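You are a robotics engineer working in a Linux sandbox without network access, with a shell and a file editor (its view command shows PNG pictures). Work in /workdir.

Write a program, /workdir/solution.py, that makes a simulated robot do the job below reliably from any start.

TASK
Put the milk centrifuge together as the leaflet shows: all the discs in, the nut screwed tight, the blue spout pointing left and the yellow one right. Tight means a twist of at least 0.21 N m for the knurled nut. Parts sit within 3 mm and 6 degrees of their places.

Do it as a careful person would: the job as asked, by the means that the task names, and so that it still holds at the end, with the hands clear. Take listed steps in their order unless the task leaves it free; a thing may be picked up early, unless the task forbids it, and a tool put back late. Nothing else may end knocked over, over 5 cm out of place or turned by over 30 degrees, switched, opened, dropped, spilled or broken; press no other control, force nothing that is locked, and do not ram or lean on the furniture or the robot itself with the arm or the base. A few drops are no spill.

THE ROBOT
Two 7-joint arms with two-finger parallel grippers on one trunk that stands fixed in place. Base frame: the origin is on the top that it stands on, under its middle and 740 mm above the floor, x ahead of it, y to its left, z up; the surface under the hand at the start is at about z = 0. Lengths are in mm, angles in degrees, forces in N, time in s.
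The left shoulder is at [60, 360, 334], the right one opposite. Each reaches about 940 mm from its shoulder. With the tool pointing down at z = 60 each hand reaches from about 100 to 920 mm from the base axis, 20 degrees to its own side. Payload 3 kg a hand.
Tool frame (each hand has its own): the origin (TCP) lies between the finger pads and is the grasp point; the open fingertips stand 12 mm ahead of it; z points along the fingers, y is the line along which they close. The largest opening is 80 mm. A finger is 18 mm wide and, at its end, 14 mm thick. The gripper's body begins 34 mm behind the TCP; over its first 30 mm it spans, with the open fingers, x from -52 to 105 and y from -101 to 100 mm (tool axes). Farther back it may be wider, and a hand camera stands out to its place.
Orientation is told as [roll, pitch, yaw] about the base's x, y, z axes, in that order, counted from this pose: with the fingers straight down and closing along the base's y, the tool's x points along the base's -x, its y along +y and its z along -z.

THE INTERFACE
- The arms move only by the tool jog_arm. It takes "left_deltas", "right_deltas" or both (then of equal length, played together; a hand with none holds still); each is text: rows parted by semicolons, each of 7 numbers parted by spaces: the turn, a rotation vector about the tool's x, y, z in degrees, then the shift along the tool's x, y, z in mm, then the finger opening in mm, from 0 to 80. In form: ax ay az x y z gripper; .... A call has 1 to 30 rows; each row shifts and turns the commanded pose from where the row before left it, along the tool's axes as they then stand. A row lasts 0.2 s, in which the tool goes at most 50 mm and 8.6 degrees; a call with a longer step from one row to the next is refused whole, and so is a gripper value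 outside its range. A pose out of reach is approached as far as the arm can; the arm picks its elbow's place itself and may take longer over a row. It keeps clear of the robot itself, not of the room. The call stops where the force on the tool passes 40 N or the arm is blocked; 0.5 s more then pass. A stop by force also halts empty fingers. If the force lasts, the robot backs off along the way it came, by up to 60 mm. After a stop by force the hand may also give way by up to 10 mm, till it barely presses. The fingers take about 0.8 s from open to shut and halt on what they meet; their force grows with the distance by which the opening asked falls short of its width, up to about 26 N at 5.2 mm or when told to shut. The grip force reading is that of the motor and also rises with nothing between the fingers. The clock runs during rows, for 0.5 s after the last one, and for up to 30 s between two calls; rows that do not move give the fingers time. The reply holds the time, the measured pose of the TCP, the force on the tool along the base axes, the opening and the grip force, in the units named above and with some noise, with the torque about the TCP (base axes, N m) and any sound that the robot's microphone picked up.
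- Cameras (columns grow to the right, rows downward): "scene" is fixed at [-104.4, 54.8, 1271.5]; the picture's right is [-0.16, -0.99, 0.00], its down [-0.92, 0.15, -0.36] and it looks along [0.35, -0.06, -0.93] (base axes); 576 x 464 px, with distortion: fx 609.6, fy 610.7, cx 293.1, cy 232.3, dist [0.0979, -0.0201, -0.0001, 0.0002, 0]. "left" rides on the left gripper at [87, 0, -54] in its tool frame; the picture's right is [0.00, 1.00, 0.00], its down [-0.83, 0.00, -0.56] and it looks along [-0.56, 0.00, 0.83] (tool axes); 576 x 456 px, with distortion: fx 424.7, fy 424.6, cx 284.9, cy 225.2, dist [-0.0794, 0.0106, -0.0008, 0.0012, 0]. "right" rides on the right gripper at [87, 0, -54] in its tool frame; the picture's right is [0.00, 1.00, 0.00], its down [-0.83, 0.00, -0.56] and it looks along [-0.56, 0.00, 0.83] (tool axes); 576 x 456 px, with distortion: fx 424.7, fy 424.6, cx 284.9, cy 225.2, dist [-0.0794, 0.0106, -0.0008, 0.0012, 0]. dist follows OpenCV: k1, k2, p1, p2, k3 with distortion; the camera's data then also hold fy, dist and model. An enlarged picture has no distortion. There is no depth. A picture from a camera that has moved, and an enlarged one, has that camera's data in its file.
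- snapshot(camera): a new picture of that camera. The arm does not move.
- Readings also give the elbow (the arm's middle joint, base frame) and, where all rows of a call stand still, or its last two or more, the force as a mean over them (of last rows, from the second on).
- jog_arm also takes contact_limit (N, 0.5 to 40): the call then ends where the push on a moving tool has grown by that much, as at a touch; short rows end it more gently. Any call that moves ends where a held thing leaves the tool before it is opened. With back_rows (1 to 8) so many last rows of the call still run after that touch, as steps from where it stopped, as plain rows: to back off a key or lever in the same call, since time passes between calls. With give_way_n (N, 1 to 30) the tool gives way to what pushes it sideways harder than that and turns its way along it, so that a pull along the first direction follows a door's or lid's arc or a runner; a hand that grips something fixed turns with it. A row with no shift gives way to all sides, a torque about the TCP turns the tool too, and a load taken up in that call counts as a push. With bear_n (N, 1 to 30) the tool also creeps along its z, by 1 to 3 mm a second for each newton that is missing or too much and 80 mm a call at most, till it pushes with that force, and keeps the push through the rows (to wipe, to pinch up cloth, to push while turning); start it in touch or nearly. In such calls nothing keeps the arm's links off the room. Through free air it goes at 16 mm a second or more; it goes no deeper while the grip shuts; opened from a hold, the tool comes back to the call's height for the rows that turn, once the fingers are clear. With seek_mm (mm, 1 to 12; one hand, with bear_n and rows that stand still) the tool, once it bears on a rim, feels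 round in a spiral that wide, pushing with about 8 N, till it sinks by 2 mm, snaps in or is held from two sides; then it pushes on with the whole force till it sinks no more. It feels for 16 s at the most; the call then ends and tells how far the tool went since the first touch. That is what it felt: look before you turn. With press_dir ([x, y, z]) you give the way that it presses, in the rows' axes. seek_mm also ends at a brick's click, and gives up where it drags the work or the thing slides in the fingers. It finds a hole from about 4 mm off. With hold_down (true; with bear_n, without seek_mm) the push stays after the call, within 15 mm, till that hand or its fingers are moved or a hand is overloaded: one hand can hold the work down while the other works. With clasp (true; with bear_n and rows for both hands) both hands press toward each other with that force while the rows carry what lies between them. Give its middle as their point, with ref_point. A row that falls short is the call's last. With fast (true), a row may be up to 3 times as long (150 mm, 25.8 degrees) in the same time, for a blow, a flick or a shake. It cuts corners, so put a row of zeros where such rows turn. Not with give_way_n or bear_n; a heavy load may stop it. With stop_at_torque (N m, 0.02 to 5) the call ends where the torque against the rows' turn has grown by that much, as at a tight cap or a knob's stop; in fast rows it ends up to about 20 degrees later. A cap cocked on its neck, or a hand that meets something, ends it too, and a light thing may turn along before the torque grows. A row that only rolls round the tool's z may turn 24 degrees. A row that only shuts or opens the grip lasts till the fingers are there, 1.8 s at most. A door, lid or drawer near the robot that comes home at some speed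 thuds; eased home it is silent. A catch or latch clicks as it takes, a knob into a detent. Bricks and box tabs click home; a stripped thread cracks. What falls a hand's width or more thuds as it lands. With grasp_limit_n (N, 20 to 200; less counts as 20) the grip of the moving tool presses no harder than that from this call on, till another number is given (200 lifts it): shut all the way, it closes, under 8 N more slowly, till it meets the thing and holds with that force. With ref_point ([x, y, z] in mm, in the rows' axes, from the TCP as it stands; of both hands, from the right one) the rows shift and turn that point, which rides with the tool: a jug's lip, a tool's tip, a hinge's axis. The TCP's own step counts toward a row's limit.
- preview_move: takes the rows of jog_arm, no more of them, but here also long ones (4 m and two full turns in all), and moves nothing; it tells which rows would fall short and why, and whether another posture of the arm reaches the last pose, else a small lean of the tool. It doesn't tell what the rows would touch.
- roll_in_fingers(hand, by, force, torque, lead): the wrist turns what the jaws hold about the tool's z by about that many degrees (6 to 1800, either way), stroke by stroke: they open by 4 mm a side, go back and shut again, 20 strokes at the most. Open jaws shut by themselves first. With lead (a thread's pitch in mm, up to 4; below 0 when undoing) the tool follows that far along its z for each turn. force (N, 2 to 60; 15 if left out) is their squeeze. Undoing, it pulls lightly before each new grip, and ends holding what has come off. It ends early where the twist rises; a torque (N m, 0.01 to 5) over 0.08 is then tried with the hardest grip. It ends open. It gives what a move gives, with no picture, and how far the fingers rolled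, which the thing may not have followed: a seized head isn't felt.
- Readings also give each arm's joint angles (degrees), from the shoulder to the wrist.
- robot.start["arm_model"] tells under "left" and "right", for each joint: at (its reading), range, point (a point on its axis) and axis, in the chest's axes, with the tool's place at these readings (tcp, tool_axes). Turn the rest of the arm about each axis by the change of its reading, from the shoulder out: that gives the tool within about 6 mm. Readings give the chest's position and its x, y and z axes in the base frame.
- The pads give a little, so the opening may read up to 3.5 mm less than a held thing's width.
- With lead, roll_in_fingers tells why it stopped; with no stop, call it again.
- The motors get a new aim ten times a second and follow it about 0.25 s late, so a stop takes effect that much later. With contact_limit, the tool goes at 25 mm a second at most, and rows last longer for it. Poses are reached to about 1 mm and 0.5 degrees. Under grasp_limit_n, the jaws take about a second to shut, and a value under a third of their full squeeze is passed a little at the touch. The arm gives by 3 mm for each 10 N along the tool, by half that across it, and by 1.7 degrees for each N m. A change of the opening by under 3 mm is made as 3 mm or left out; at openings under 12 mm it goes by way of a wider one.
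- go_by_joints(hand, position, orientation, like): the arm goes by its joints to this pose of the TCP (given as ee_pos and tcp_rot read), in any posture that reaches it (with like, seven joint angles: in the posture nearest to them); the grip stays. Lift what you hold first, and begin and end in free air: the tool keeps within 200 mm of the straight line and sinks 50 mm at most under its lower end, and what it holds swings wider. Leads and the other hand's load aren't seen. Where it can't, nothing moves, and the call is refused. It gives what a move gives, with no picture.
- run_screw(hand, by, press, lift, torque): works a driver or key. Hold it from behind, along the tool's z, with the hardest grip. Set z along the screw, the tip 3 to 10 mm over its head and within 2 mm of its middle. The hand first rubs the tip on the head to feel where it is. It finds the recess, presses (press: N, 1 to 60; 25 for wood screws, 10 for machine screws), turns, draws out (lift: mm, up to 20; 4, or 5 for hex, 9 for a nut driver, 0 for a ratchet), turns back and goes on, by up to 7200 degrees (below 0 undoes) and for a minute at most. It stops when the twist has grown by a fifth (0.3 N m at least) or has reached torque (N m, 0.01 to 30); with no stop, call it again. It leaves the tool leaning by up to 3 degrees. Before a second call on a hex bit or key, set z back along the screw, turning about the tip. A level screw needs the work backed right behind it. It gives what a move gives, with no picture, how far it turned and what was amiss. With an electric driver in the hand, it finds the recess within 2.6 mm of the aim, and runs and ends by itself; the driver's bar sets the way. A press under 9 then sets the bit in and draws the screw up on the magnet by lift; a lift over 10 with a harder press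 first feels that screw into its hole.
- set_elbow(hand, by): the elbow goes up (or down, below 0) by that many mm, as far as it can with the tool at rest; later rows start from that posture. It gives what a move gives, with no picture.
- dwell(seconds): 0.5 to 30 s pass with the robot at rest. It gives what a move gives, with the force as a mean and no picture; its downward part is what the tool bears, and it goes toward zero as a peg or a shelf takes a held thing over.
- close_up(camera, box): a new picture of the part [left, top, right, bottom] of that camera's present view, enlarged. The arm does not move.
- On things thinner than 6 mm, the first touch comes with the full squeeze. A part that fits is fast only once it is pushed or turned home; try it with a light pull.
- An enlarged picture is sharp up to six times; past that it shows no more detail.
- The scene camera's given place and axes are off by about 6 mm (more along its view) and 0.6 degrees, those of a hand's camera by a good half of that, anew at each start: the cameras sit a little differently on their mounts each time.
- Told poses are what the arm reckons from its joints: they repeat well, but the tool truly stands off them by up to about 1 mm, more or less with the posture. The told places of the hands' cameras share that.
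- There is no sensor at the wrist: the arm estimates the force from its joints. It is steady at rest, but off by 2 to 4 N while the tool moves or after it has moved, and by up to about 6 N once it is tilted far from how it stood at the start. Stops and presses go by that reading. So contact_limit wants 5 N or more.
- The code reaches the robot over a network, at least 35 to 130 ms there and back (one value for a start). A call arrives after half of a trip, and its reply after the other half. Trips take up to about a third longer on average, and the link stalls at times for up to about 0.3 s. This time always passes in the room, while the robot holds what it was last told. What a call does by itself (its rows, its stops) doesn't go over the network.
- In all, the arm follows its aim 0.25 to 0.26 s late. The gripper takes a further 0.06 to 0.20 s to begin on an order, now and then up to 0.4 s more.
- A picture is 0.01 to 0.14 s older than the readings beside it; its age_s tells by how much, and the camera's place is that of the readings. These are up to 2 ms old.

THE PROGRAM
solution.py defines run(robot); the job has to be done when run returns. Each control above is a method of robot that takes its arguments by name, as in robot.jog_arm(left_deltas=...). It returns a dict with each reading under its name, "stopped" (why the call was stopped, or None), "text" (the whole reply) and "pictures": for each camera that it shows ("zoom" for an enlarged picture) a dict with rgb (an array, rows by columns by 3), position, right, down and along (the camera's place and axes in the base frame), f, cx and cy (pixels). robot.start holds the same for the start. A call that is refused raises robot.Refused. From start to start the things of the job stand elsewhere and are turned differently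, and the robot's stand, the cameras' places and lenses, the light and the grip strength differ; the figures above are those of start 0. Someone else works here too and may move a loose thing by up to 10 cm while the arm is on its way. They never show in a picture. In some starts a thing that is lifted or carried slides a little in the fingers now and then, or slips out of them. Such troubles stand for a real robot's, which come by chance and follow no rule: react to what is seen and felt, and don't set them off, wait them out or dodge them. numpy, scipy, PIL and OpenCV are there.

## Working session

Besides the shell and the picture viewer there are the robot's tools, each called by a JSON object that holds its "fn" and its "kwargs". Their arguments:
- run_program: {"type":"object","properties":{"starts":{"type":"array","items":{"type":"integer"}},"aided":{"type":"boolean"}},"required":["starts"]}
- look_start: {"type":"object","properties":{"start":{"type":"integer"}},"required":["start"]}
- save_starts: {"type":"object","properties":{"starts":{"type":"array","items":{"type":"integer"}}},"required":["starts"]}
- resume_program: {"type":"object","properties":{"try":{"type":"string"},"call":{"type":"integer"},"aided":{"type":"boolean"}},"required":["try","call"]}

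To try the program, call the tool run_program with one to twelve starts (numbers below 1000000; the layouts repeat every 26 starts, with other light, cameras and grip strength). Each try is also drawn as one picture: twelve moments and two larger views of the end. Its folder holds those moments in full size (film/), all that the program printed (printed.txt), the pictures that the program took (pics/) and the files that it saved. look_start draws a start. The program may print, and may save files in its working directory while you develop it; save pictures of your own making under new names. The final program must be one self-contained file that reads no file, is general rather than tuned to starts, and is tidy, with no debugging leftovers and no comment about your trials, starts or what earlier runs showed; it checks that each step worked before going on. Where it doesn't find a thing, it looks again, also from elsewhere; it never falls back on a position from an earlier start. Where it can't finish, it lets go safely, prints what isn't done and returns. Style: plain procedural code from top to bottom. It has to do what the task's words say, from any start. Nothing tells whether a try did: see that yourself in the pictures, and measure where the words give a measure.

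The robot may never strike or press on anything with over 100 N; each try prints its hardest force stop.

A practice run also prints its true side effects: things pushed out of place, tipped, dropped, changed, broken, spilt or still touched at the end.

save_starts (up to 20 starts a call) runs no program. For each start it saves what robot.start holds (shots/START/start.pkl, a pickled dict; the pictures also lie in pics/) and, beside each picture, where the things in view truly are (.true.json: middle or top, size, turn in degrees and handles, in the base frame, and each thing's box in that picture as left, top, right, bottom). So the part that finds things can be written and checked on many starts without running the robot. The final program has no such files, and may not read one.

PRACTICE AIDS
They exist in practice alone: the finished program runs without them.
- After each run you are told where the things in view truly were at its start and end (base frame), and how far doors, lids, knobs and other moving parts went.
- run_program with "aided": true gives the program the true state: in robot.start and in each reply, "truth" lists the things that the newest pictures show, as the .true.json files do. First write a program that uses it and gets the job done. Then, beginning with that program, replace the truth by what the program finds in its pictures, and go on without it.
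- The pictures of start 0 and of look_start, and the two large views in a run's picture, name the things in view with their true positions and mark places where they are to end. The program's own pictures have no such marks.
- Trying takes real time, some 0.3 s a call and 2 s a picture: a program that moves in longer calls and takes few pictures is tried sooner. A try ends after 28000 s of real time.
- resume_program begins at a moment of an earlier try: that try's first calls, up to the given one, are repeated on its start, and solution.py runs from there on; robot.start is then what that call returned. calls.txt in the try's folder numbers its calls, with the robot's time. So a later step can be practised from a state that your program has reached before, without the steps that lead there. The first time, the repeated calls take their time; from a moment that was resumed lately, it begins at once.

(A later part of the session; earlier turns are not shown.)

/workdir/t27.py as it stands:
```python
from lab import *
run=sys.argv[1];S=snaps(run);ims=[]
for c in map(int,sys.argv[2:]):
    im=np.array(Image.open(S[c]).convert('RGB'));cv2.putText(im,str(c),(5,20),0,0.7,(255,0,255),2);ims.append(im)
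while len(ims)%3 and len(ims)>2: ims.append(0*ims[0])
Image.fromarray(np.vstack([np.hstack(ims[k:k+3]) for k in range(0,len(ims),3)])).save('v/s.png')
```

```bash
cd /workdir; sed -n '1,/===== cone/p' runs/046_start95/notes.txt | cut -c1-200 | tail -75
```

```text
13|20|21 calibrated left 4 [-0.1  3.5  3.6 -0.4  0.1 -0.   1.1 -0.8] 0.30 [307.  100.3]
30|45|47 calibrated right 4 [ 1.  -4.4  3.8 -0.3 -0.1  0.  -0.4 -0.4] 0.42 [309.9  99.9]
38|56|92 machine yaw 1.50 leaflet [601.8  88.2] -0.83 0.56
38|56|97 wood [370.5 386.3] [319.2 158. ] 88.18
38|56|97 wood [ 542. -100.] [52. 52.] 90.00
38|56|302 found [('disc', 414.0, 508.0, 18.0, 0.63), ('disc', 329.0, 428.0, 18.0, 0.63), ('disc', 409.0, 344.0, 18.0, 0.63), ('disc', 327.0, 346.0, 18.0, 0.62), ('disc', 411.0, 426.0, 18.0, 0.62), ('r
38|56|302 ===== base
40|89|337    review brass disc 0.60 1.21
40|89|337    review base 0.50 1.11
40|89|337 plan base right [44.5 39.4  4.7 94.7 -4.1 46.1  6. ] pitch 0 span 19 97.78 43.00
44|94|341 measured base [513.9 155.3  -0.8] [ 0.4  1.5 -0.8] tilt 0.04 0.56
44|94|341    level [513.7 155.2  -0.3] 0.52
46|95|343 measured base [514.  154.9  -0.2] [ 0.3 -0.3  0.1] tilt 0.19 0.01
46|95|343    level [514.1 154.7  -0. ] 0.01
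46|95|343 SETBACK the base is not where it was
47|97|345 ===== base
53|115|365 search [513.7 155.2] ['base'] 1 base [421.5 148.2   0. ] 0 0.56
53|115|372    search gives [421.5 148.7   0. ] 0 0.41
56|127|382    review disc 0.68 0.71
56|127|382    review disc 0.69 1.00
56|127|382    review brass disc 0.55 0.69
56|127|382    review base 0.53 1.20
56|127|382 plan base right [ 52.   30.3   2.7 110.8  -2.1  39.   -4. ] pitch 0 span 19 97.45 29.60
60|132|386 measured base [421.7 150.6  -0.8] [ 0.2  1.9 -0.8] tilt 0.07 0.57
60|132|386    level [421.5 150.4  -0.3] 0.53
62|133|388 measured base [421.7 150.7  -0.5] [ 0.2  0.3 -0.2] tilt 0.07 0.55
62|133|388    level [421.7 150.6  -0.3] 0.54
67|139|392    lower  -0.16
67|139|392 down [ 0.   0.3 -0.2] [0.0, 0.2, 0.3]
68|141|394 shut 19.00 44.00 [-0.7, 0.6, 1.3]
69|141|395 gripped [ 0.5 -0.3 47.4] [-0.4 -0.1 -0.5] 0.51 free [-0.1 -0.   0.2] [-0. -0. -0.] 0.53
72|144|400 in hand base same 0.48 slid 0.47 [-0.1  0.   0. ] [-0.1 -0.1 -0. ] 19.00 of 0.53
72|144|400 place base [ 42.9   3.3  18.9 130.   -1.   47.1   1. ] 55.32
76|149|407 in hand base same 0.44 slid 0.44 [-0.   0.1  0.1] [-0.   0.1 -0. ] 19.00 of 0.53
78|150|409 in hand base same 0.47 slid 0.46 [-0.1  0.1  0. ] [-0.1 -0.  -0. ] 19.00 of 0.53
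78|150|409 under [-0.   0.3  0.1] 0.40
84|161|422    lower  1.99
84|161|422 lowered [-0.3 -0.5 -0.5] home 0.00 [-0.1, -0.9, 2.8]
88|166|426 seated base [-0.3 -0.3 -1.1] tilt 0.14 yaw -0.00 0.51
88|166|426    level [-0.4 -0.6 -0.2] 0.46
88|166|426 RIGHT
88|166|426 ===== ring
92|173|436    review disc 0.60 1.09
92|173|436    review ring 0.67 1.24
92|173|436 plan ring left [-21.   24.4 -16.  127.7   1.2  70.4  -9. ] pitch 42 span 5.50 82.80 33.22
96|177|442 measured ring [344.9 632.1  -0. ] [ 3.5 -2.  -0. ] tilt 0.61 0.50
96|177|442    level [344.9 632.1  -0. ] 0.50
98|178|444 measured ring [345.4 632.1   0.1] [ 0.5 -0.1  0.1] tilt 0.91 0.49
98|178|444    level [345.4 632.1   0.1] 0.47
101|182|447    lower  0.42
101|182|447 down [-0.1  0.3  0.4] [0.6, -0.1, 1.2]
102|184|448 shut 3.90 44.20 [0.6, 0.0, 1.3]
103|184|449 gripped [-11.2  32.2  12.7] [ 1.1  0.4 -0. ] 0.17 free [-1.3 -0.4  1.3] [1.1 0.3 1. ] 0.17
106|187|454 in hand ring same 0.13 slid 0.27 [0.7 1.  2.1] [-0.2  7.  -0.1] 3.90 of 0.17
106|187|454 place ring [ 20.6  -0.9  32.6 137.8  -2.6  78.2  -4. ] 55.15
110|192|463 in hand ring same 0.25 slid 0.26 [-0.3  0.5  0.8] [0. 0. 0.] 3.90 of 0.17
112|194|466 in hand ring same 0.29 slid 0.30 [-0.4  0.5  0.9] [-0.1  0.3 -0.1] 3.90 of 0.17
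112|194|466 under [-0.1 -0.5 82. ] 0.24
116|198|472    lower  0.60
116|198|472 lowered [ 0.2 -0.6  2.1] home 1.50 [-1.4, 0.5, 0.7]
120|203|478 seated ring [-5.2  1.3  3. ] tilt 2.74 yaw -0.01 0.55
120|203|478    level [ 0.3 -0.5  0. ] 0.27
122|204|480 seated ring [-5.2  1.2  2.7] tilt 2.21 yaw -0.00 0.48
122|204|480    level [ 0.4 -0.5 -0. ] 0.30
122|204|480 WRONG
123|206|481 STOPPED jog_arm stopped in row 5 (left hand): the force on the tool passed its limit at 48 N (the readings are from after the 
123|206|481 SETBACK the left hand does not get where it should
124|208|482 ===== ring
133|222|495 seated ring [-1.7 -2.7  1.5] tilt 1.27 yaw -0.00 0.22
133|222|495    level [-1.7 -2.4  0. ] 0.21
133|222|495 ===== cone
```

```bash
cd /workdir; awk -F'|' '$1>=470 && $1<=700' runs/046_start96/notes.txt | cut -c1-200 | head -120
```

```text
471|601|974 seated disc [0.  0.4 0.1] tilt 0.33 yaw -0.00 0.39
471|601|974    level [-0.1  0.4  0. ] 0.39
471|601|974 RIGHT
471|601|974 ===== disc
475|612|984    review disc 0.70 0.32
475|612|984    review brass disc 0.57 1.64
475|612|984 plan disc left [ 71.4  24.7  -3.6 132.9 -46.7  18.8  81. ] pitch -22 span 58 -25.50 -3.26
480|617|988 measured disc [ 248.9 -125.8    3.8] [1.  0.4 1.1] tilt 9.96 0.59
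482|618|990 measured disc [ 248.9 -125.5    4.2] [-0.   0.2  0.4] tilt 9.94 0.61
486|622|993    lower stopped in row 4 (left hand): the force on the tool changed  4.09
488|624|995    lower stopped in row 3 (left hand): the force on the tool changed  4.39
488|624|995 down [0.2 0.2 4.4] [-2.3, 1.6, 1.8]
488|624|995 SETBACK the fingers have missed the disc
489|626|996 ===== disc
499|641|1010 seated disc [-0.4  0.5 -3.3] tilt 0.30 yaw -0.00 0.44
499|641|1010    level [-0.4  0.8 -0.1] 0.26
501|645|1014    review blue spout 0.52 0.18
501|645|1014    review brass disc 0.61 1.35
501|645|1014    review chamber 0.63 0.65
501|645|1014    review disc 0.81 0.29
501|645|1014 plan disc left [ 65.3  20.9   0.6 112.5  -0.1  46.9  21. ] pitch 0 span 58 68.83 5.25
505|649|1018 measured disc [ 310.1 -199.5  112.2] [ 0.5  0.  -0.7] tilt 0.36 0.46
507|650|1019 measured disc [ 310.1 -199.4  112. ] [ 0.   0.1 -0.2] tilt 0.20 0.48
510|654|1022    lower  2.67
510|654|1022 down [-0.1 -0.   2.7] [-1.8, 0.4, 2.9]
511|655|1032 shut 56.80 26.90 [-2.1, 0.3, 3.0]
512|655|1033 gripped [ 0.2  0.5 12.9] [-0.   0.3  0.3] 0.49 free [ 0.1  0.  -0.1] [-0. -0.  0.] 0.50
515|658|1041 in hand disc same 0.51 slid 0.52 [ 0.1 -0.1 -0. ] [0.2 0.1 0. ] 56.80 of 0.50
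515|658|1042 aside disc [315.1  17.7  18.3] 90.00 85.39 [-18.9 -12.6   5.4  39.   -2.1 -26.7 -11. ]
519|663|1048 in hand disc same 0.60 slid 0.60 [ 0. -0.  0.] [ 0.  0. -0.] 56.80 of 0.50
522|668|1053    lower stopped in row 8 (left hand): the force on the tool changed  1.85
527|676|1060    review brass disc 0.57 1.23
527|676|1060    review disc 0.74 1.05
527|676|1060 plan disc left [ 44.9   9.3   7.7 151.2  -3.7  19.7  -4. ] pitch 0 span 58 93.28 4.80
531|680|1063 measured disc [314.4  17.5  17.5] [-0.4 -0.2 -0.8] tilt 0.18 0.52
531|680|1063    level [314.3  17.7  18. ] 0.47
533|681|1065 measured disc [314.6  17.6  17.3] [ 0.3 -0.2 -0.7] tilt 0.17 0.55
533|681|1065    level [314.5  17.8  17.5] 0.50
536|684|1067    lower  0.05
536|684|1067 down [ 0.5 -0.2  0.1] [-1.7, 0.2, -0.2]
537|686|1069 shut 55.70 27.30 [-1.6, 1.1, -0.8]
538|686|1070 gripped [0.1 0.5 8.7] [ 0.1 -0.1 -0.2] 0.68 free [-0.  -0.   0.1] [ 0.1  0.1 -0. ] 0.68
541|689|1075 in hand disc same 0.02 slid 0.64 [-0.2 -0.   6.2] [-0.3 -0.2  0. ] 55.30 of 0.68
541|689|1075 place disc [ 67.7  19.6  -1.8 112.1   0.5  48.3   6. ] 54.45
544|694|1082 STOPPED go_by_joints stopped (left hand): the held thing left the tool; the commanded pose is now the measured one
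544|694|1082 SETBACK the left arm was stopped on its way: stopped (left hand): the held thing left the tool; the commanded pose is now the measured one
545|696|1083 ===== disc
554|709|1095 seated disc [ 0.1  0.4 -3.2] tilt 0.43 yaw -0.00 0.41
554|709|1095    level [-0.   0.6 -0.1] 0.24
556|712|1099    review blue spout 0.51 0.12
556|712|1099    review brass disc 0.61 1.48
556|712|1099    review chamber 0.64 0.60
556|712|1099    review disc 0.78 0.41
556|712|1099 plan disc left [ 64.9  21.    1.1 112.3  -0.2  47.  111. ] pitch 0 span 58 70.86 5.25
560|716|1103 measured disc [ 310.1 -199.2  112. ] [ 0.1  0.4 -1. ] tilt 0.18 0.48
562|717|1104 measured disc [ 310.  -199.1  111.9] [-0.2  0.2 -0.1] tilt 0.23 0.49
566|722|1108    lower stopped in row 4 (left hand): the force on the tool changed  2.49
566|722|1108 down [ 0.  -0.3  2.5] [-1.5, 1.3, 0.6]
567|723|1115 shut 55.70 27.10 [-1.4, 0.9, 0.2]
568|723|1116 gripped [-0.4  0.4 12.8] [-0.1  0.4  0.2] 0.54 free [ 0.1 -0.  -0.1] [ 0. -0.  0.] 0.54
571|726|1123 in hand disc same 0.57 slid 0.57 [0. 0. 0.] [-0.1  0.1 -0. ] 55.70 of 0.54
571|726|1124 aside disc [314.6  17.6  18.3] 90.00 84.53 [ -3.  -12.   -9.   38.1   4.  -25.7 -15.5]
575|731|1130 in hand disc same 0.62 slid 0.62 [0. 0. 0.] [-0.1  0.1 -0. ] 55.70 of 0.54
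578|736|1135    lower stopped in row 7 (left hand): the force on the tool changed  1.56
583|743|1142    review brass disc 0.57 1.27
583|743|1142    review disc 0.76 0.69
583|743|1142 plan disc left [ 45.    9.3   7.7 151.1  -3.7  19.7  86. ] pitch 0 span 58 93.18 4.80
587|747|1145 measured disc [314.8  17.   17.3] [-0.1 -0.3 -1. ] tilt 0.31 0.53
587|747|1145    level [314.5  17.   17.9] 0.47
589|748|1147 measured disc [315.   17.2  17.1] [ 0.4  0.2 -0.9] tilt 0.25 0.56
589|748|1147    level [314.7  17.1  17.4] 0.48
595|754|1151    lower  -0.43
595|754|1151 down [ 0.5  0.6 -0.4] [-1.0, 1.4, 0.0]
596|756|1153 shut 57.00 26.90 [-1.1, 1.3, 0.2]
597|756|1154 gripped [0.6 0.5 8.2] [-0.2  0.8 -0.2] 0.71 free [-0. -0.  0.] [ 0.1  0.  -0. ] 0.71
600|759|1158 in hand disc same 0.64 slid 0.64 [-0.   0.   0.1] [-0.1  0.1  0. ] 57.00 of 0.71
600|759|1158 place disc [ 67.   20.4  -1.2 111.9   0.4  48.   96. ] 54.57
604|763|1164 in hand disc same 0.57 slid 0.57 [-0.   0.   0.1] [-0.1  0.1  0. ] 57.00 of 0.71
607|765|1167 in hand disc same 0.62 slid 0.62 [-0.  0.  0.] [-0.  0.  0.] 57.00 of 0.71
607|765|1167 under [ -2.6   0.3 112.6] 0.30
613|772|1180    lower  -2.60
613|772|1180 lowered [0.3 0.2 1.2] home 3.77 [-1.7, 1.7, -0.3]
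617|776|1186 seated disc [-0.3 -0.  -3.6] tilt 0.40 yaw 0.00 0.40
617|776|1186    level [-1.6 -0.8 -0.1] 0.19
619|777|1188 seated disc [ 0.2 -0.  -4.3] tilt 0.31 yaw -0.00 0.40
619|777|1188    level [-0.5 -0.3 -0.1] 0.22
619|777|1188 WRONG
619|777|1188 SETBACK the disc does not sit right
620|779|1189 ===== disc
629|793|1201 seated disc [-0.  -0.3 -3.5] tilt 0.31 yaw -0.00 0.44
629|793|1201    level [-0.2 -0.3 -0.1] 0.23
631|796|1205    review blue spout 0.51 0.43
631|796|1205    review brass disc 0.60 1.21
631|796|1205    review chamber 0.62 1.02
631|796|1205    review disc 0.79 0.04
631|796|1205 plan disc left [ 66.   21.1  -0.1 112.2  -0.   47.   -9. ] pitch 0 span 58 66.57 5.13
635|801|1208 measured disc [ 310.4 -200.8  112.2] [ 0.4 -0.5 -0.5] tilt 0.24 0.47
637|802|1209 measured disc [ 310.7 -200.6  112.1] [ 0.3  0.3 -0.1] tilt 0.30 0.50
640|806|1212    lower  2.29
640|806|1212 down [-0.2 -0.4  2.3] [-3.1, -0.7, 3.8]
641|807|1219 shut 55.70 26.70 [-1.8, 1.1, 4.2]
642|807|1220 gripped [ 0.7  0.4 12.7] [0.5 0.5 0.1] 0.52 free [-0.  -0.  -0.1] [ 0.1 -0.2  0. ] 0.53
645|810|1229 in hand disc same 0.57 slid 0.58 [0.1 0.1 0.1] [-0.2  0.2 -0. ] 55.70 of 0.53
645|810|1229 aside disc [314.6  17.6  18.3] 90.00 85.42 [-16.2 -12.7   3.   39.1  -2.2 -26.6 -10.7]
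649|815|1236 in hand disc same 0.60 slid 0.61 [0.  0.  0.1] [-0.1  0.2 -0. ] 55.70 of 0.53
652|819|1241    lower stopped in row 7 (left hand): the force on the tool changed  1.89
657|827|1248    review brass disc 0.57 1.18
657|827|1248    review disc 0.75 1.22
657|827|1248 plan disc left [ 44.9   9.3   7.7 151.1  -3.7  19.7  -4. ] pitch 0 span 58 93.33 4.80
661|831|1252 measured disc [314.6  17.2  17.3] [-0.3 -0.4 -1. ] tilt 0.18 0.52
661|831|1252    level [314.4  17.4  17.9] 0.45
663|832|1253 measured disc [314.8  17.1  17.2] [ 0.3 -0.3 -0.7] tilt 0.22 0.56
663|832|1253    level [314.7  17.3  17.5] 0.50
666|836|1256    lower  0.20
666|836|1256 down [ 0.3 -0.1  0.2] [-2.7, -0.2, 1.1]
667|837|1258 shut 57.00 27.00 [-2.8, -0.1, 1.2]
668|837|1259 gripped [0.3 0.5 9.1] [ 0.6  0.3 -0.3] 0.64 free [-0.  -0.   0.1] [ 0.1  0.1 -0. ] 0.64
671|840|1263 in hand disc same 0.62 slid 0.63 [-0.  0. -0.] [-0.  -0.1  0. ] 57.00 of 0.64
671|840|1263 place disc [ 65.2  20.1   0.8 112.4  -0.2  47.4   6. ] 54.74
675|844|1269 in hand disc same 0.61 slid 0.62 [-0. -0. -0.] [ 0.1 -0.  -0. ] 57.00 of 0.64
```

```bash
cd /workdir; python3 t27.py 046_start95 103 106 112 120 122 $(grep snapshot runs/046_start95/calls.txt | awk '$1>124 && $1<=133 {printf "%s ", $1}')
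```

```text
(no output)
```

View /workdir/v/s.png

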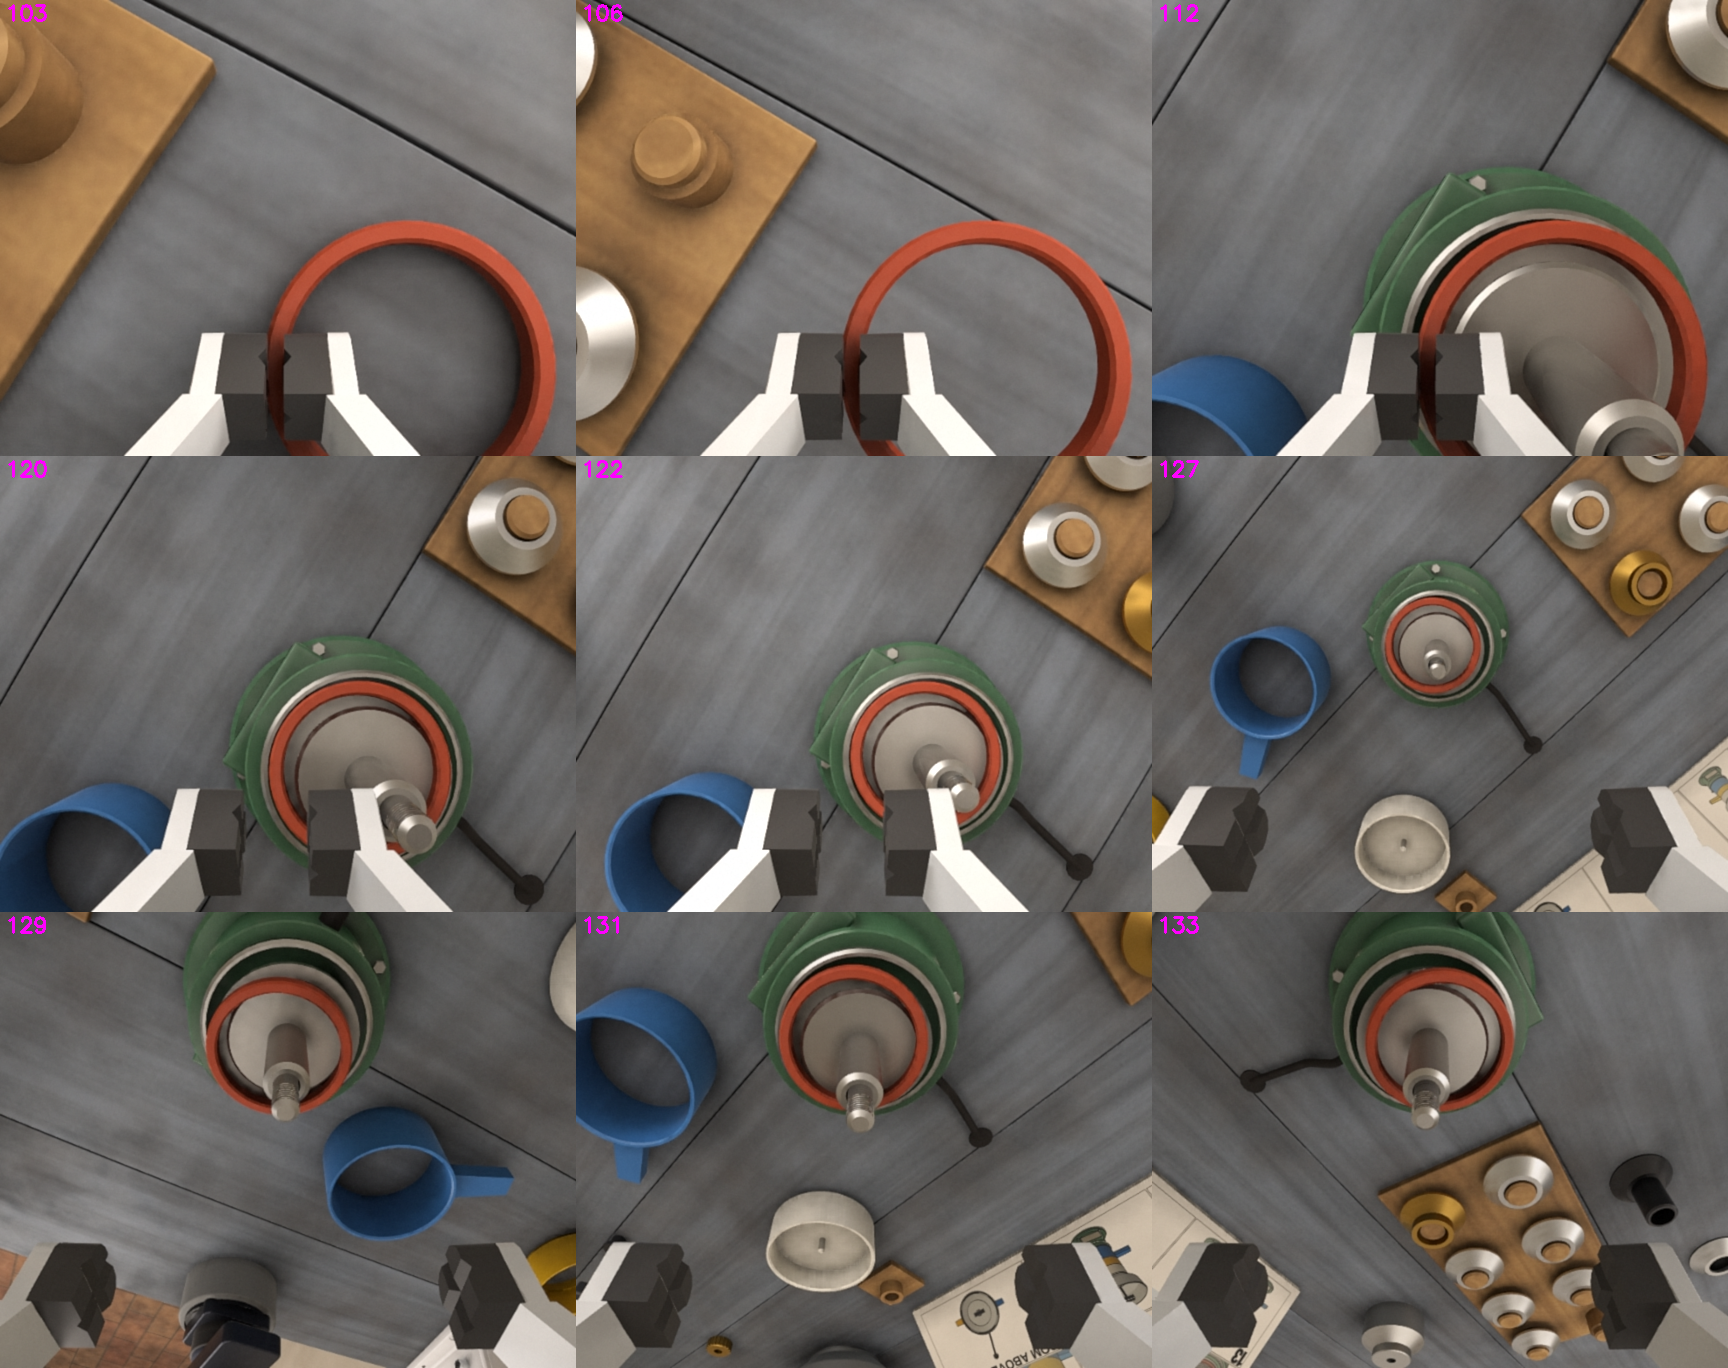

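```bash
cd /workdir; awk -F'|' '$1>=130 && $1<=471' runs/046_start96/notes.txt | grep -vE "in hand|   level|review|   lower|under" | cut -c1-170 | head -130
```

```text
135|200|475 lowered [ 0.2 -0.  -0.2] home 0.00 [-2.1, 0.1, 0.1]
139|204|481 seated cone [ 0.6 -0.4 -1.1] tilt 0.25 yaw -0.00 0.42
139|204|481 RIGHT
139|204|481 ===== disc
144|214|489 plan disc right [ 66.4  28.2  -0.3 118.3   0.2  33.5  -9. ] pitch 0 span 58 67.83 4.80
148|219|493 measured disc [299.6 180.4  18.2] [ 0.7 -0.  -0.1] tilt 0.23 0.49
150|220|495 measured disc [299.5 180.5  17.5] [-0.2  0.1 -0.7] tilt 0.07 0.49
153|224|498 down [-0.4 -0.6  0.3] [-2.1, 0.6, 0.3]
154|225|500 shut 56.20 27.10 [-2.6, 1.0, 1.1]
155|225|500 gripped [-0.7 -0.   8.7] [-0.5  0.3  0.1] 0.53 free [0.  0.1 0. ] [-0.2  0.1  0. ] 0.54
158|228|505 place disc [  -9.3  -45.1   51.5  169.5   44.5   52.3 -164. ] 8.29
167|240|526 lowered [-0.6 -0.  22.5] home 23.09 [-2.2, 0.3, -0.6]
171|244|531 seated disc [-1.  -0.  -0.1] tilt 0.95 yaw -0.00 0.59
171|244|531 RIGHT
171|244|531 ===== disc
174|251|538 plan disc left [-49.5  42.4  81.  156.5 -73.4  44.   -9. ] pitch 0 span 58 77.80 4.80
180|258|543 measured disc [307.2  98.5  17.5] [ 1.   0.2 -0.8] tilt 0.36 0.52
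182|259|545 measured disc [307.3  98.5  17.2] [-0.  -0.2 -0.8] tilt 0.22 0.55
186|264|548 down [-0.3 -0.3  0.1] [-0.7, 0.9, -1.4]
187|265|550 shut 56.20 26.90 [-0.5, 0.4, -0.8]
188|265|551 gripped [0.  0.5 8.9] [ 0.7  0.4 -0.1] 0.68 free [0. 0. 0.] [-0.   0.1  0. ] 0.67
191|268|556 place disc [ 65.9  20.1   0.  112.4   0.3  47.5  -9. ] 52.57
204|286|583 lowered [ 0.2 -0.3 19.5] home 19.42 [-1.9, -0.1, 0.2]
208|290|588 seated disc [-0.  -0.5 -0.7] tilt 0.29 yaw 0.00 0.64
208|290|588 RIGHT
208|290|588 ===== disc
210|293|592 plan disc left [ 45.7   9.3   7.1 151.1  -3.4  19.7  -4. ] pitch 0 span 58 92.92 4.80
214|297|596 measured disc [314.3  17.2  17.4] [ 0.5  0.6 -0.9] tilt 0.17 0.53
216|298|597 measured disc [314.6  17.3  17.4] [ 0.4 -0.1 -0.5] tilt 0.22 0.56
222|304|602 down [-0.2  0.5  0.3] [-1.4, -0.6, 0.7]
223|305|604 shut 56.80 26.90 [-1.3, -0.6, 1.0]
224|305|604 gripped [-0.5  0.5  9.1] [ 0.5  0.2 -0.2] 0.66 free [-0.  -0.   0.1] [ 0.   0.1 -0. ] 0.67
227|308|609 place disc [ 64.5  20.    1.5 112.5  -0.6  47.4   6. ] 54.74
239|320|625 lowered [-0.   0.  15.9] home 15.70 [-0.9, 0.8, 0.1]
243|324|629 seated disc [-0.5 -0.9 -0.7] tilt 0.32 yaw 0.00 0.57
243|324|629 RIGHT
243|324|629 ===== disc
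245|327|632 plan disc left [ 65.8  11.1   5.1 151.1 -37.   18.6 -74. ] pitch 0 span 58 82.61 1.64
249|332|637 measured disc [186.4 -40.4   4.3] [-0.   0.8  0.4] tilt 11.05 0.64
251|333|638 measured disc [186.8 -40.8   4.4] [ 0.3 -0.4  0.1] tilt 11.10 0.64
254|337|642 down [-0.3  0.3  2.2] [-2.7, 0.4, -1.0]
255|338|644 shut 56.80 26.60 [-2.6, 0.5, -0.7]
256|338|645 gripped [-0.3  0.4 12.6] [-0.  -0.2  0.1] 0.66 free [ 0.  0. -0.] [-0.  0. -0.] 0.66
259|341|650 aside disc [315.1  17.7  18.3] 60.00 85.87 [-19.8  -2.1   1.2   0.4  34.5   0.3   8.8]
270|358|670 plan disc left [ 44.7   9.3   7.8 151.1  -3.8  19.7 -64. ] pitch 0 span 58 93.42 4.80
274|362|674 measured disc [314.7  18.1  17.3] [-0.4  0.3 -1. ] tilt 0.30 0.51
276|364|676 measured disc [314.6  17.8  17.5] [-0.3 -0.6 -0.5] tilt 0.21 0.57
281|369|679 down [ 0.5 -0.6 -0.1] [-2.6, 2.3, 0.8]
282|370|681 shut 56.80 26.70 [-2.1, 1.3, -0.1]
283|370|682 gripped [0.6 0.4 8.8] [ 1.2 -0.2 -0.2] 0.67 free [-0.  0.  0.] [-0.1  0.   0. ] 0.67
286|373|687 place disc [ 64.9  20.2   1.1 112.2  -0.1  47.6 -54. ] 54.70
296|385|702 lowered [-0.7  0.  12.9] home 12.49 [-2.9, 1.0, -1.5]
300|389|706 seated disc [-0.8 -0.4 -0.2] tilt 0.48 yaw -0.00 0.45
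300|389|706 RIGHT
300|389|706 ===== disc
302|392|711 plan disc left [ 121.1   22.4  -53.9  145.6 -149.2  -19.7   41. ] pitch 0 span 58 70.92 7.58
308|401|717 measured disc [169.8  76.4   3.5] [0.7 0.9 0.4] tilt 9.25 0.64
310|402|718 measured disc [169.9  76.4   3.4] [ 0.  -0.  -0.1] tilt 9.45 0.65
314|407|722 down [ 0.5 -0.   0.8] [-2.6, 2.1, 1.0]
315|408|724 shut 56.60 26.80 [-2.9, 1.7, 2.7]
316|408|725 gripped [-0.1  0.4 10.9] [ 0.1 -0.1  0.2] 0.66 free [ 0.1 -0.  -0.1] [0.1 0.1 0. ] 0.67
319|411|730 aside disc [308.1  99.2  18.3] -150.00 67.59 [-47.  -24.5  26.9  18.3 146.4  37.9  38.4]
320|414|733 refused left [ 144.7   22.9  -77.9  144.5 -153.4  -30.9   44.9] [ 73.7  -9.4 -29.9 163.3 -11.9  25.2  85. ]
320|414|733 refused left [ 144.7   22.9  -77.9  144.5 -153.4  -30.9   44.9] [109.2   6.7 -53.9 153.9 -82.6  -2.9  65. ]
321|415|735 refused left [ 127.    14.7  -66.   149.3 -118.1  -16.9   55. ] [109.2   6.7 -53.9 153.9 -82.6  -2.9  65. ]
322|415|735 every row is in reach
323|417|738 refused left [ 148.1   17.4  -86.4  146.  -129.6  -24.3   69.4] [ 69.1 -12.6 -25.1 163.1 -11.9  28.7  85. ]
323|417|738 refused left [ 148.1   17.4  -86.4  146.  -129.6  -24.3   69.4] [108.6   2.4 -55.7 154.6 -70.7   2.2  77.2]
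336|436|758 plan disc left [ 53.5   1.6  -6.8 163.1   0.7  15.3  76. ] pitch 0 span 58 80.41 4.80
340|440|762 measured disc [307.8  98.4  17.4] [-0.  -0.2 -0.9] tilt 0.36 0.50
342|441|763 measured disc [307.7  98.5  17.4] [ 0.2  0.1 -0.6] tilt 0.17 0.56
345|445|766 down [-0.4 -0.1 -0. ] [-2.1, 0.3, -0.7]
346|446|768 shut 56.80 26.90 [-1.4, 0.2, -0.9]
347|446|769 gripped [-0.   0.5  8.9] [-0.2  0.5 -0.3] 0.66 free [-0.  -0.   0.1] [ 0.   0.2 -0. ] 0.68
350|449|773 place disc [ 65.9  20.2   0.2 112.2  -0.3  47.7  66. ] 54.50
362|462|795 lowered [-0.   0.9  9.3] home 8.89 [-2.1, 0.7, -0.7]
366|466|800 seated disc [-0.2  0.2 -0.5] tilt 0.32 yaw -0.00 0.47
366|466|800 RIGHT
366|466|800 ===== disc
368|472|809 plan disc left [ 26.8  15.1  43.  163.8 147.9 -14.2  41. ] pitch -8 span 58 69.24 24.40
374|480|815 measured disc [143.6 215.2  -1.1] [ 0.7  1.3 -0.3] tilt 0.22 0.64
376|481|816 measured disc [143.7 215.1  -0.9] [-0.   0.1 -0.2] tilt 0.19 0.63
378|484|818 down [0.  0.3 2.7] [-1.5, 1.4, 0.7]
379|485|820 shut 55.10 26.90 [-1.7, 0.7, 0.1]
380|485|820 gripped [ 9.5  0.4 13.6] [-0.5 -0.3 -0.2] 0.67 free [-0. -0.  0.] [ 0.  0. -0.] 0.67
383|488|825 aside disc [298.9 180.6  18.3] -120.00 67.82 [  -4.7   -3.6  -18.6  -15.6    0.4   -3.9 -145.5]
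384|490|829 refused left [ 35.2  11.5  50.  161.1 138.7 -18.6  48.7] [ 10.5  -6.    3.9 138.5 144.5   4.9 -95.9]
384|490|829 refused left [ 35.2  11.5  50.  161.1 138.7 -18.6  48.7] [ 22.9   2.8  26.9 149.8 141.6  -6.9 -23.6]
386|494|833 refused left [ 19.1   2.4  31.8 150.8 136.5  -6.6 -17.4] [ 10.5  -6.    3.9 138.5 144.5   4.9 -95.9]
402|519|857 plan disc right [ 66.3  28.2  -0.2 118.2   0.2  33.5  -9. ] pitch 0 span 58 67.83 4.80
406|523|861 measured disc [298.6 180.   18. ] [-0.7 -0.4 -0.3] tilt 0.26 0.49
408|524|862 measured disc [298.5 180.   17.8] [-0.   0.  -0.3] tilt 0.06 0.50
411|528|865 down [0.1 1.1 0.4] [-0.6, 1.9, -0.3]
412|530|868 shut 57.20 26.80 [-0.7, 2.0, -0.3]
413|530|868 gripped [0.8 0.  9.1] [-0.2  0.2 -0.3] 0.53 free [-0.   0.   0.1] [-0.1  0.2  0. ] 0.53
416|533|873 place disc [ -9.3 -45.3  51.6 169.5  44.9  52.5 -74. ] 9.14
423|542|892 lowered [ 0.   0.  13.2] home 5.19 [-1.3, 0.5, 0.1]
425|543|894    tipped [-16.8  -2.    0. ]
432|549|901 SETBACK the right hand does not get where it should
433|551|904 aside disc [298.3 180.1  18.3] -30.00 66.41 [ 56.  105.4 -31.2 -57.5 -81.1 -36.8  -5.9]
441|565|920 ===== disc
443|571|925 plan disc right [  66.4   28.2   -0.3  118.3    0.2   33.5 -114. ] pitch 0 span 58 68.99 4.80
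447|577|930 measured disc [298.9 180.1  18. ] [ 0.1 -0.1 -0.3] tilt 0.10 0.46
449|578|932 measured disc [299.  180.   17.6] [-0.1 -0.1 -0.5] tilt 0.31 0.50
452|582|934 down [0.5 0.3 0.5] [-2.4, 0.7, -0.9]
453|583|936 shut 56.20 27.30 [-3.6, 1.9, -0.2]
454|583|937 gripped [-0.6  0.   9.1] [-0.1  0.3 -0.1] 0.54 free [0. 0. 0.] [-0.   0.1  0. ] 0.54
457|586|941 place disc [  -9.4  -45.1   51.5  169.5   44.5   52.5 -179. ] 9.53
467|597|967 lowered [-0.8 -0.   5.4] home 5.20 [-1.7, 1.1, -1.6]
471|601|974 seated disc [0.  0.4 0.1] tilt 0.33 yaw -0.00 0.39
471|601|974 RIGHT
471|601|974 ===== disc
```

```bash
cd /workdir; grep -H calibrated runs/04[26]*/notes.txt | sed -E 's/runs\/(.*)\/notes.txt:[0-9|]+ calibrated/\1/' | cut -c1-130
```

```text
042_start78 left 4 [ 3.9  2.3  3.6 -0.3 -0.1  0.   1.9 -1.1] 0.42 [310.4 -99.4]
042_start78 right 4 [-0.2  1.7 -2.7  0.2  0.   0.  -0.  -0.1] 0.37 [ 310. -100.]
042_start79 left 4 [ 1.8 -1.6  3.2 -0.2  0.1  0.   0.9  0.2] 0.42 [ 309.8 -100.4]
042_start79 right 4 [-2.4 -2.7  7.3 -0.3 -0.1  0.1  1.2 -0.4] 0.40 [ 310. -100.]
042_start80 left 4 [ 1.6  1.1 -4.4 -0.1  0.  -0.1  0.6  0.3] 0.44 [309.9  -0.9]
042_start80 right 4 [-1.  -3.8 -1.6 -0.1 -0.1  0.1 -0.3 -1.4] 0.44 [310.1  -0.6]
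042_start81 left 4 [-1.  -3.2 -4.2 -0.3 -0.1 -0.  -0.9  0.5] 0.43 [ 309.6 -100. ]
042_start81 right 4 [ 1.4  0.3  5.1 -0.3 -0.1  0.1  0.6  1.2] 0.43 [ 309.7 -100. ]
042_start82 left 4 [-1.3  1.6  5.1  0.1 -0.2 -0.  -0.2 -1.4] 0.39 [309.5 -50.2]
042_start82 right 4 [-1.   3.2 -0.6  0.1  0.  -0.1  0.7  0.4] 0.40 [309.7 -50.3]
042_start83 left 4 [-0.5 -2.9  4.9 -0.   0.2 -0.1  0.   0.4] 0.43 [309.5  99.9]
042_start83 right 4 [ 0.5 -2.2 -4.5 -0.3  0.1 -0.1 -0.6 -0.5] 0.43 [309.9 100.2]
042_start84 left 4 [-0.4 -0.1  0.2 -0.1 -0.   0.   0.1 -0.4] 0.36 [309.8  50.1]
042_start84 right 4 [ 2.  -0.6 -3.8 -0.  -0.3  0.1 -0.5 -0.4] 0.41 [310.   49.7]
042_start85 left 4 [ 0.7  0.4  8.8 -0.1  0.1 -0.1  1.1 -1.2] 0.41 [ 310.2 -200.1]
042_start85 right 4 [-3.2  1.4  3.3 -0.3  0.  -0.1  1.8 -0.1] 0.40 [ 310.3 -199.8]
042_start86 left 4 [ 2.   0.8  5.4  0.1  0.   0.   1.1 -0.2] 0.37 [310.2  -0.2]
042_start86 right 4 [ 0.8 -1.7  0.4  0.   0.  -0.  -0.6 -0.3] 0.39 [309.   -0.2]
042_start87 left 4 [-1.5 -0.1 -0.3 -0.4 -0.   0.  -0.1 -0.9] 0.43 [310.1 -50.2]
042_start87 right 4 [-2.6 -3.   0.1  0.1  0.4  0.1 -0.6 -1.1] 0.43 [310.  -50.2]
042_start88 left 4 [ 3.2  0.9  7.4 -0.1  0.   0.2  1.7 -0.8] 0.41 [ 310.1 -199.9]
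042_start88 right 4 [ 5.2 -2.2 -5.9 -0.2 -0.  -0.  -1.9  1. ] 0.44 [ 310.1 -199.6]
042_start89 left 4 [-1.5 -0.8  1.3 -0.3  0.   0.1  0.  -0.8] 0.40 [309.6 100.5]
042_start89 right 4 [ 2.1 -0.4 -6.4 -0.4 -0.1  0.1 -0.6  0.1] 0.41 [310.1  99.6]
046_start104 left 4 [-1.7  0.9  3.5 -0.3  0.1  0.   0.2 -1.3] 0.42 [ 310.3 -100.6]
046_start104 right 4 [-1.2 -2.   1.4 -0.1 -0.4  0.2  0.7 -1.1] 0.36 [309.7 -99.3]
046_start105 left 4 [ 3.2  0.1  1.9 -0.2  0.  -0.   1.5 -0.1] 0.41 [ 310.2 -101.2]
046_start105 right 4 [ 1.5 -2.9  3.1 -0.1  0.  -0.  -0.7  0.1] 0.39 [ 310.7 -100. ]
046_start106 left 4 [ 0.6  1.6  5.6 -0.3 -0.2 -0.2  1.  -1.6] 0.42 [310.5  -0. ]
046_start106 right 4 [ 1.7 -3.   2.7  0.3  0.1 -0.1 -1.4 -0.5] 0.38 [310.2   0.2]
046_start107 left 4 [-0.8  2.7 -1.6 -0.1  0.3 -0.3  0.7 -0.7] 0.40 [310.  -99.5]
046_start107 right 4 [-0.3 -0.6  3.7 -0.3 -0.1  0.1  0.7  0.4] 0.40 [309.9 -99.9]
046_start108 left 4 [ 0.8  1.3  2.3 -0.1  0.1 -0.1  0.9 -0.6] 0.37 [310.6 -49.6]
046_start108 right 4 [-1.1 -1.1  1.4 -0.3 -0.1  0.   0.7 -0.1] 0.42 [310.2 -50.1]
046_start91 left 4 [-0.7  3.  -1.5 -0.1 -0.1  0.   0.2 -1.1] 0.39 [310.2  -0. ]
046_start91 right 4 [-1.3  0.8 -3.  -0.1  0.1  0.1  0.3 -0.1] 0.43 [309.9  -0.2]
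046_start92 left 4 [-0.4  0.8  0.5 -0.2  0.5 -0.   1.1 -0.1] 0.42 [309.2  -0.1]
046_start92 right 4 [ 1.9  0.7  5.4 -0.2 -0.1  0.1  0.4  1.4] 0.43 [309.2  -0. ]
046_start93 left 4 [ 0.1 -2.   2.3 -0.1  0.2 -0.   0.3  0.4] 0.41 [309.4 -99.1]
046_start93 right 4 [ 1.8 -2.7  0.6 -0.5 -0.1 -0.  -0.3  0.4] 0.43 [ 309.6 -100.3]
046_start94 left 4 [ 2.1  2.2  1.  -0.1  0.4  0.1  1.9 -0.1] 0.43 [310.3   0.6]
046_start94 right 4 [ 2.5  0.9  2.9 -0.4 -0.  -0.1  0.1  1.7] 0.41 [310.2   0.7]
046_start95 left 4 [-0.1  3.5  3.6 -0.4  0.1 -0.   1.1 -0.8] 0.30 [307.  100.3]
046_start95 right 4 [ 1.  -4.4  3.8 -0.3 -0.1  0.  -0.4 -0.4] 0.42 [309.9  99.9]
046_start96 left 4 [ 0.4  0.9  6.6  0.1  0.1  0.1  0.7 -0.7] 0.43 [ 310. -200.]
046_start96 right 4 [-3.9  3.2  7.1  0.  -0.3 -0.   2.7 -0.7] 0.43 [ 310.  -199.6]
046_start97 left 4 [ 2.5 -1.3  5.4 -0.2 -0.1  0.   1.  -0.3] 0.41 [ 310.1 -100.1]
046_start97 right 4 [ 2.1  2.3 -1.9 -0.1  0.   0.1 -0.1  1. ] 0.40 [310.  -99.9]
```

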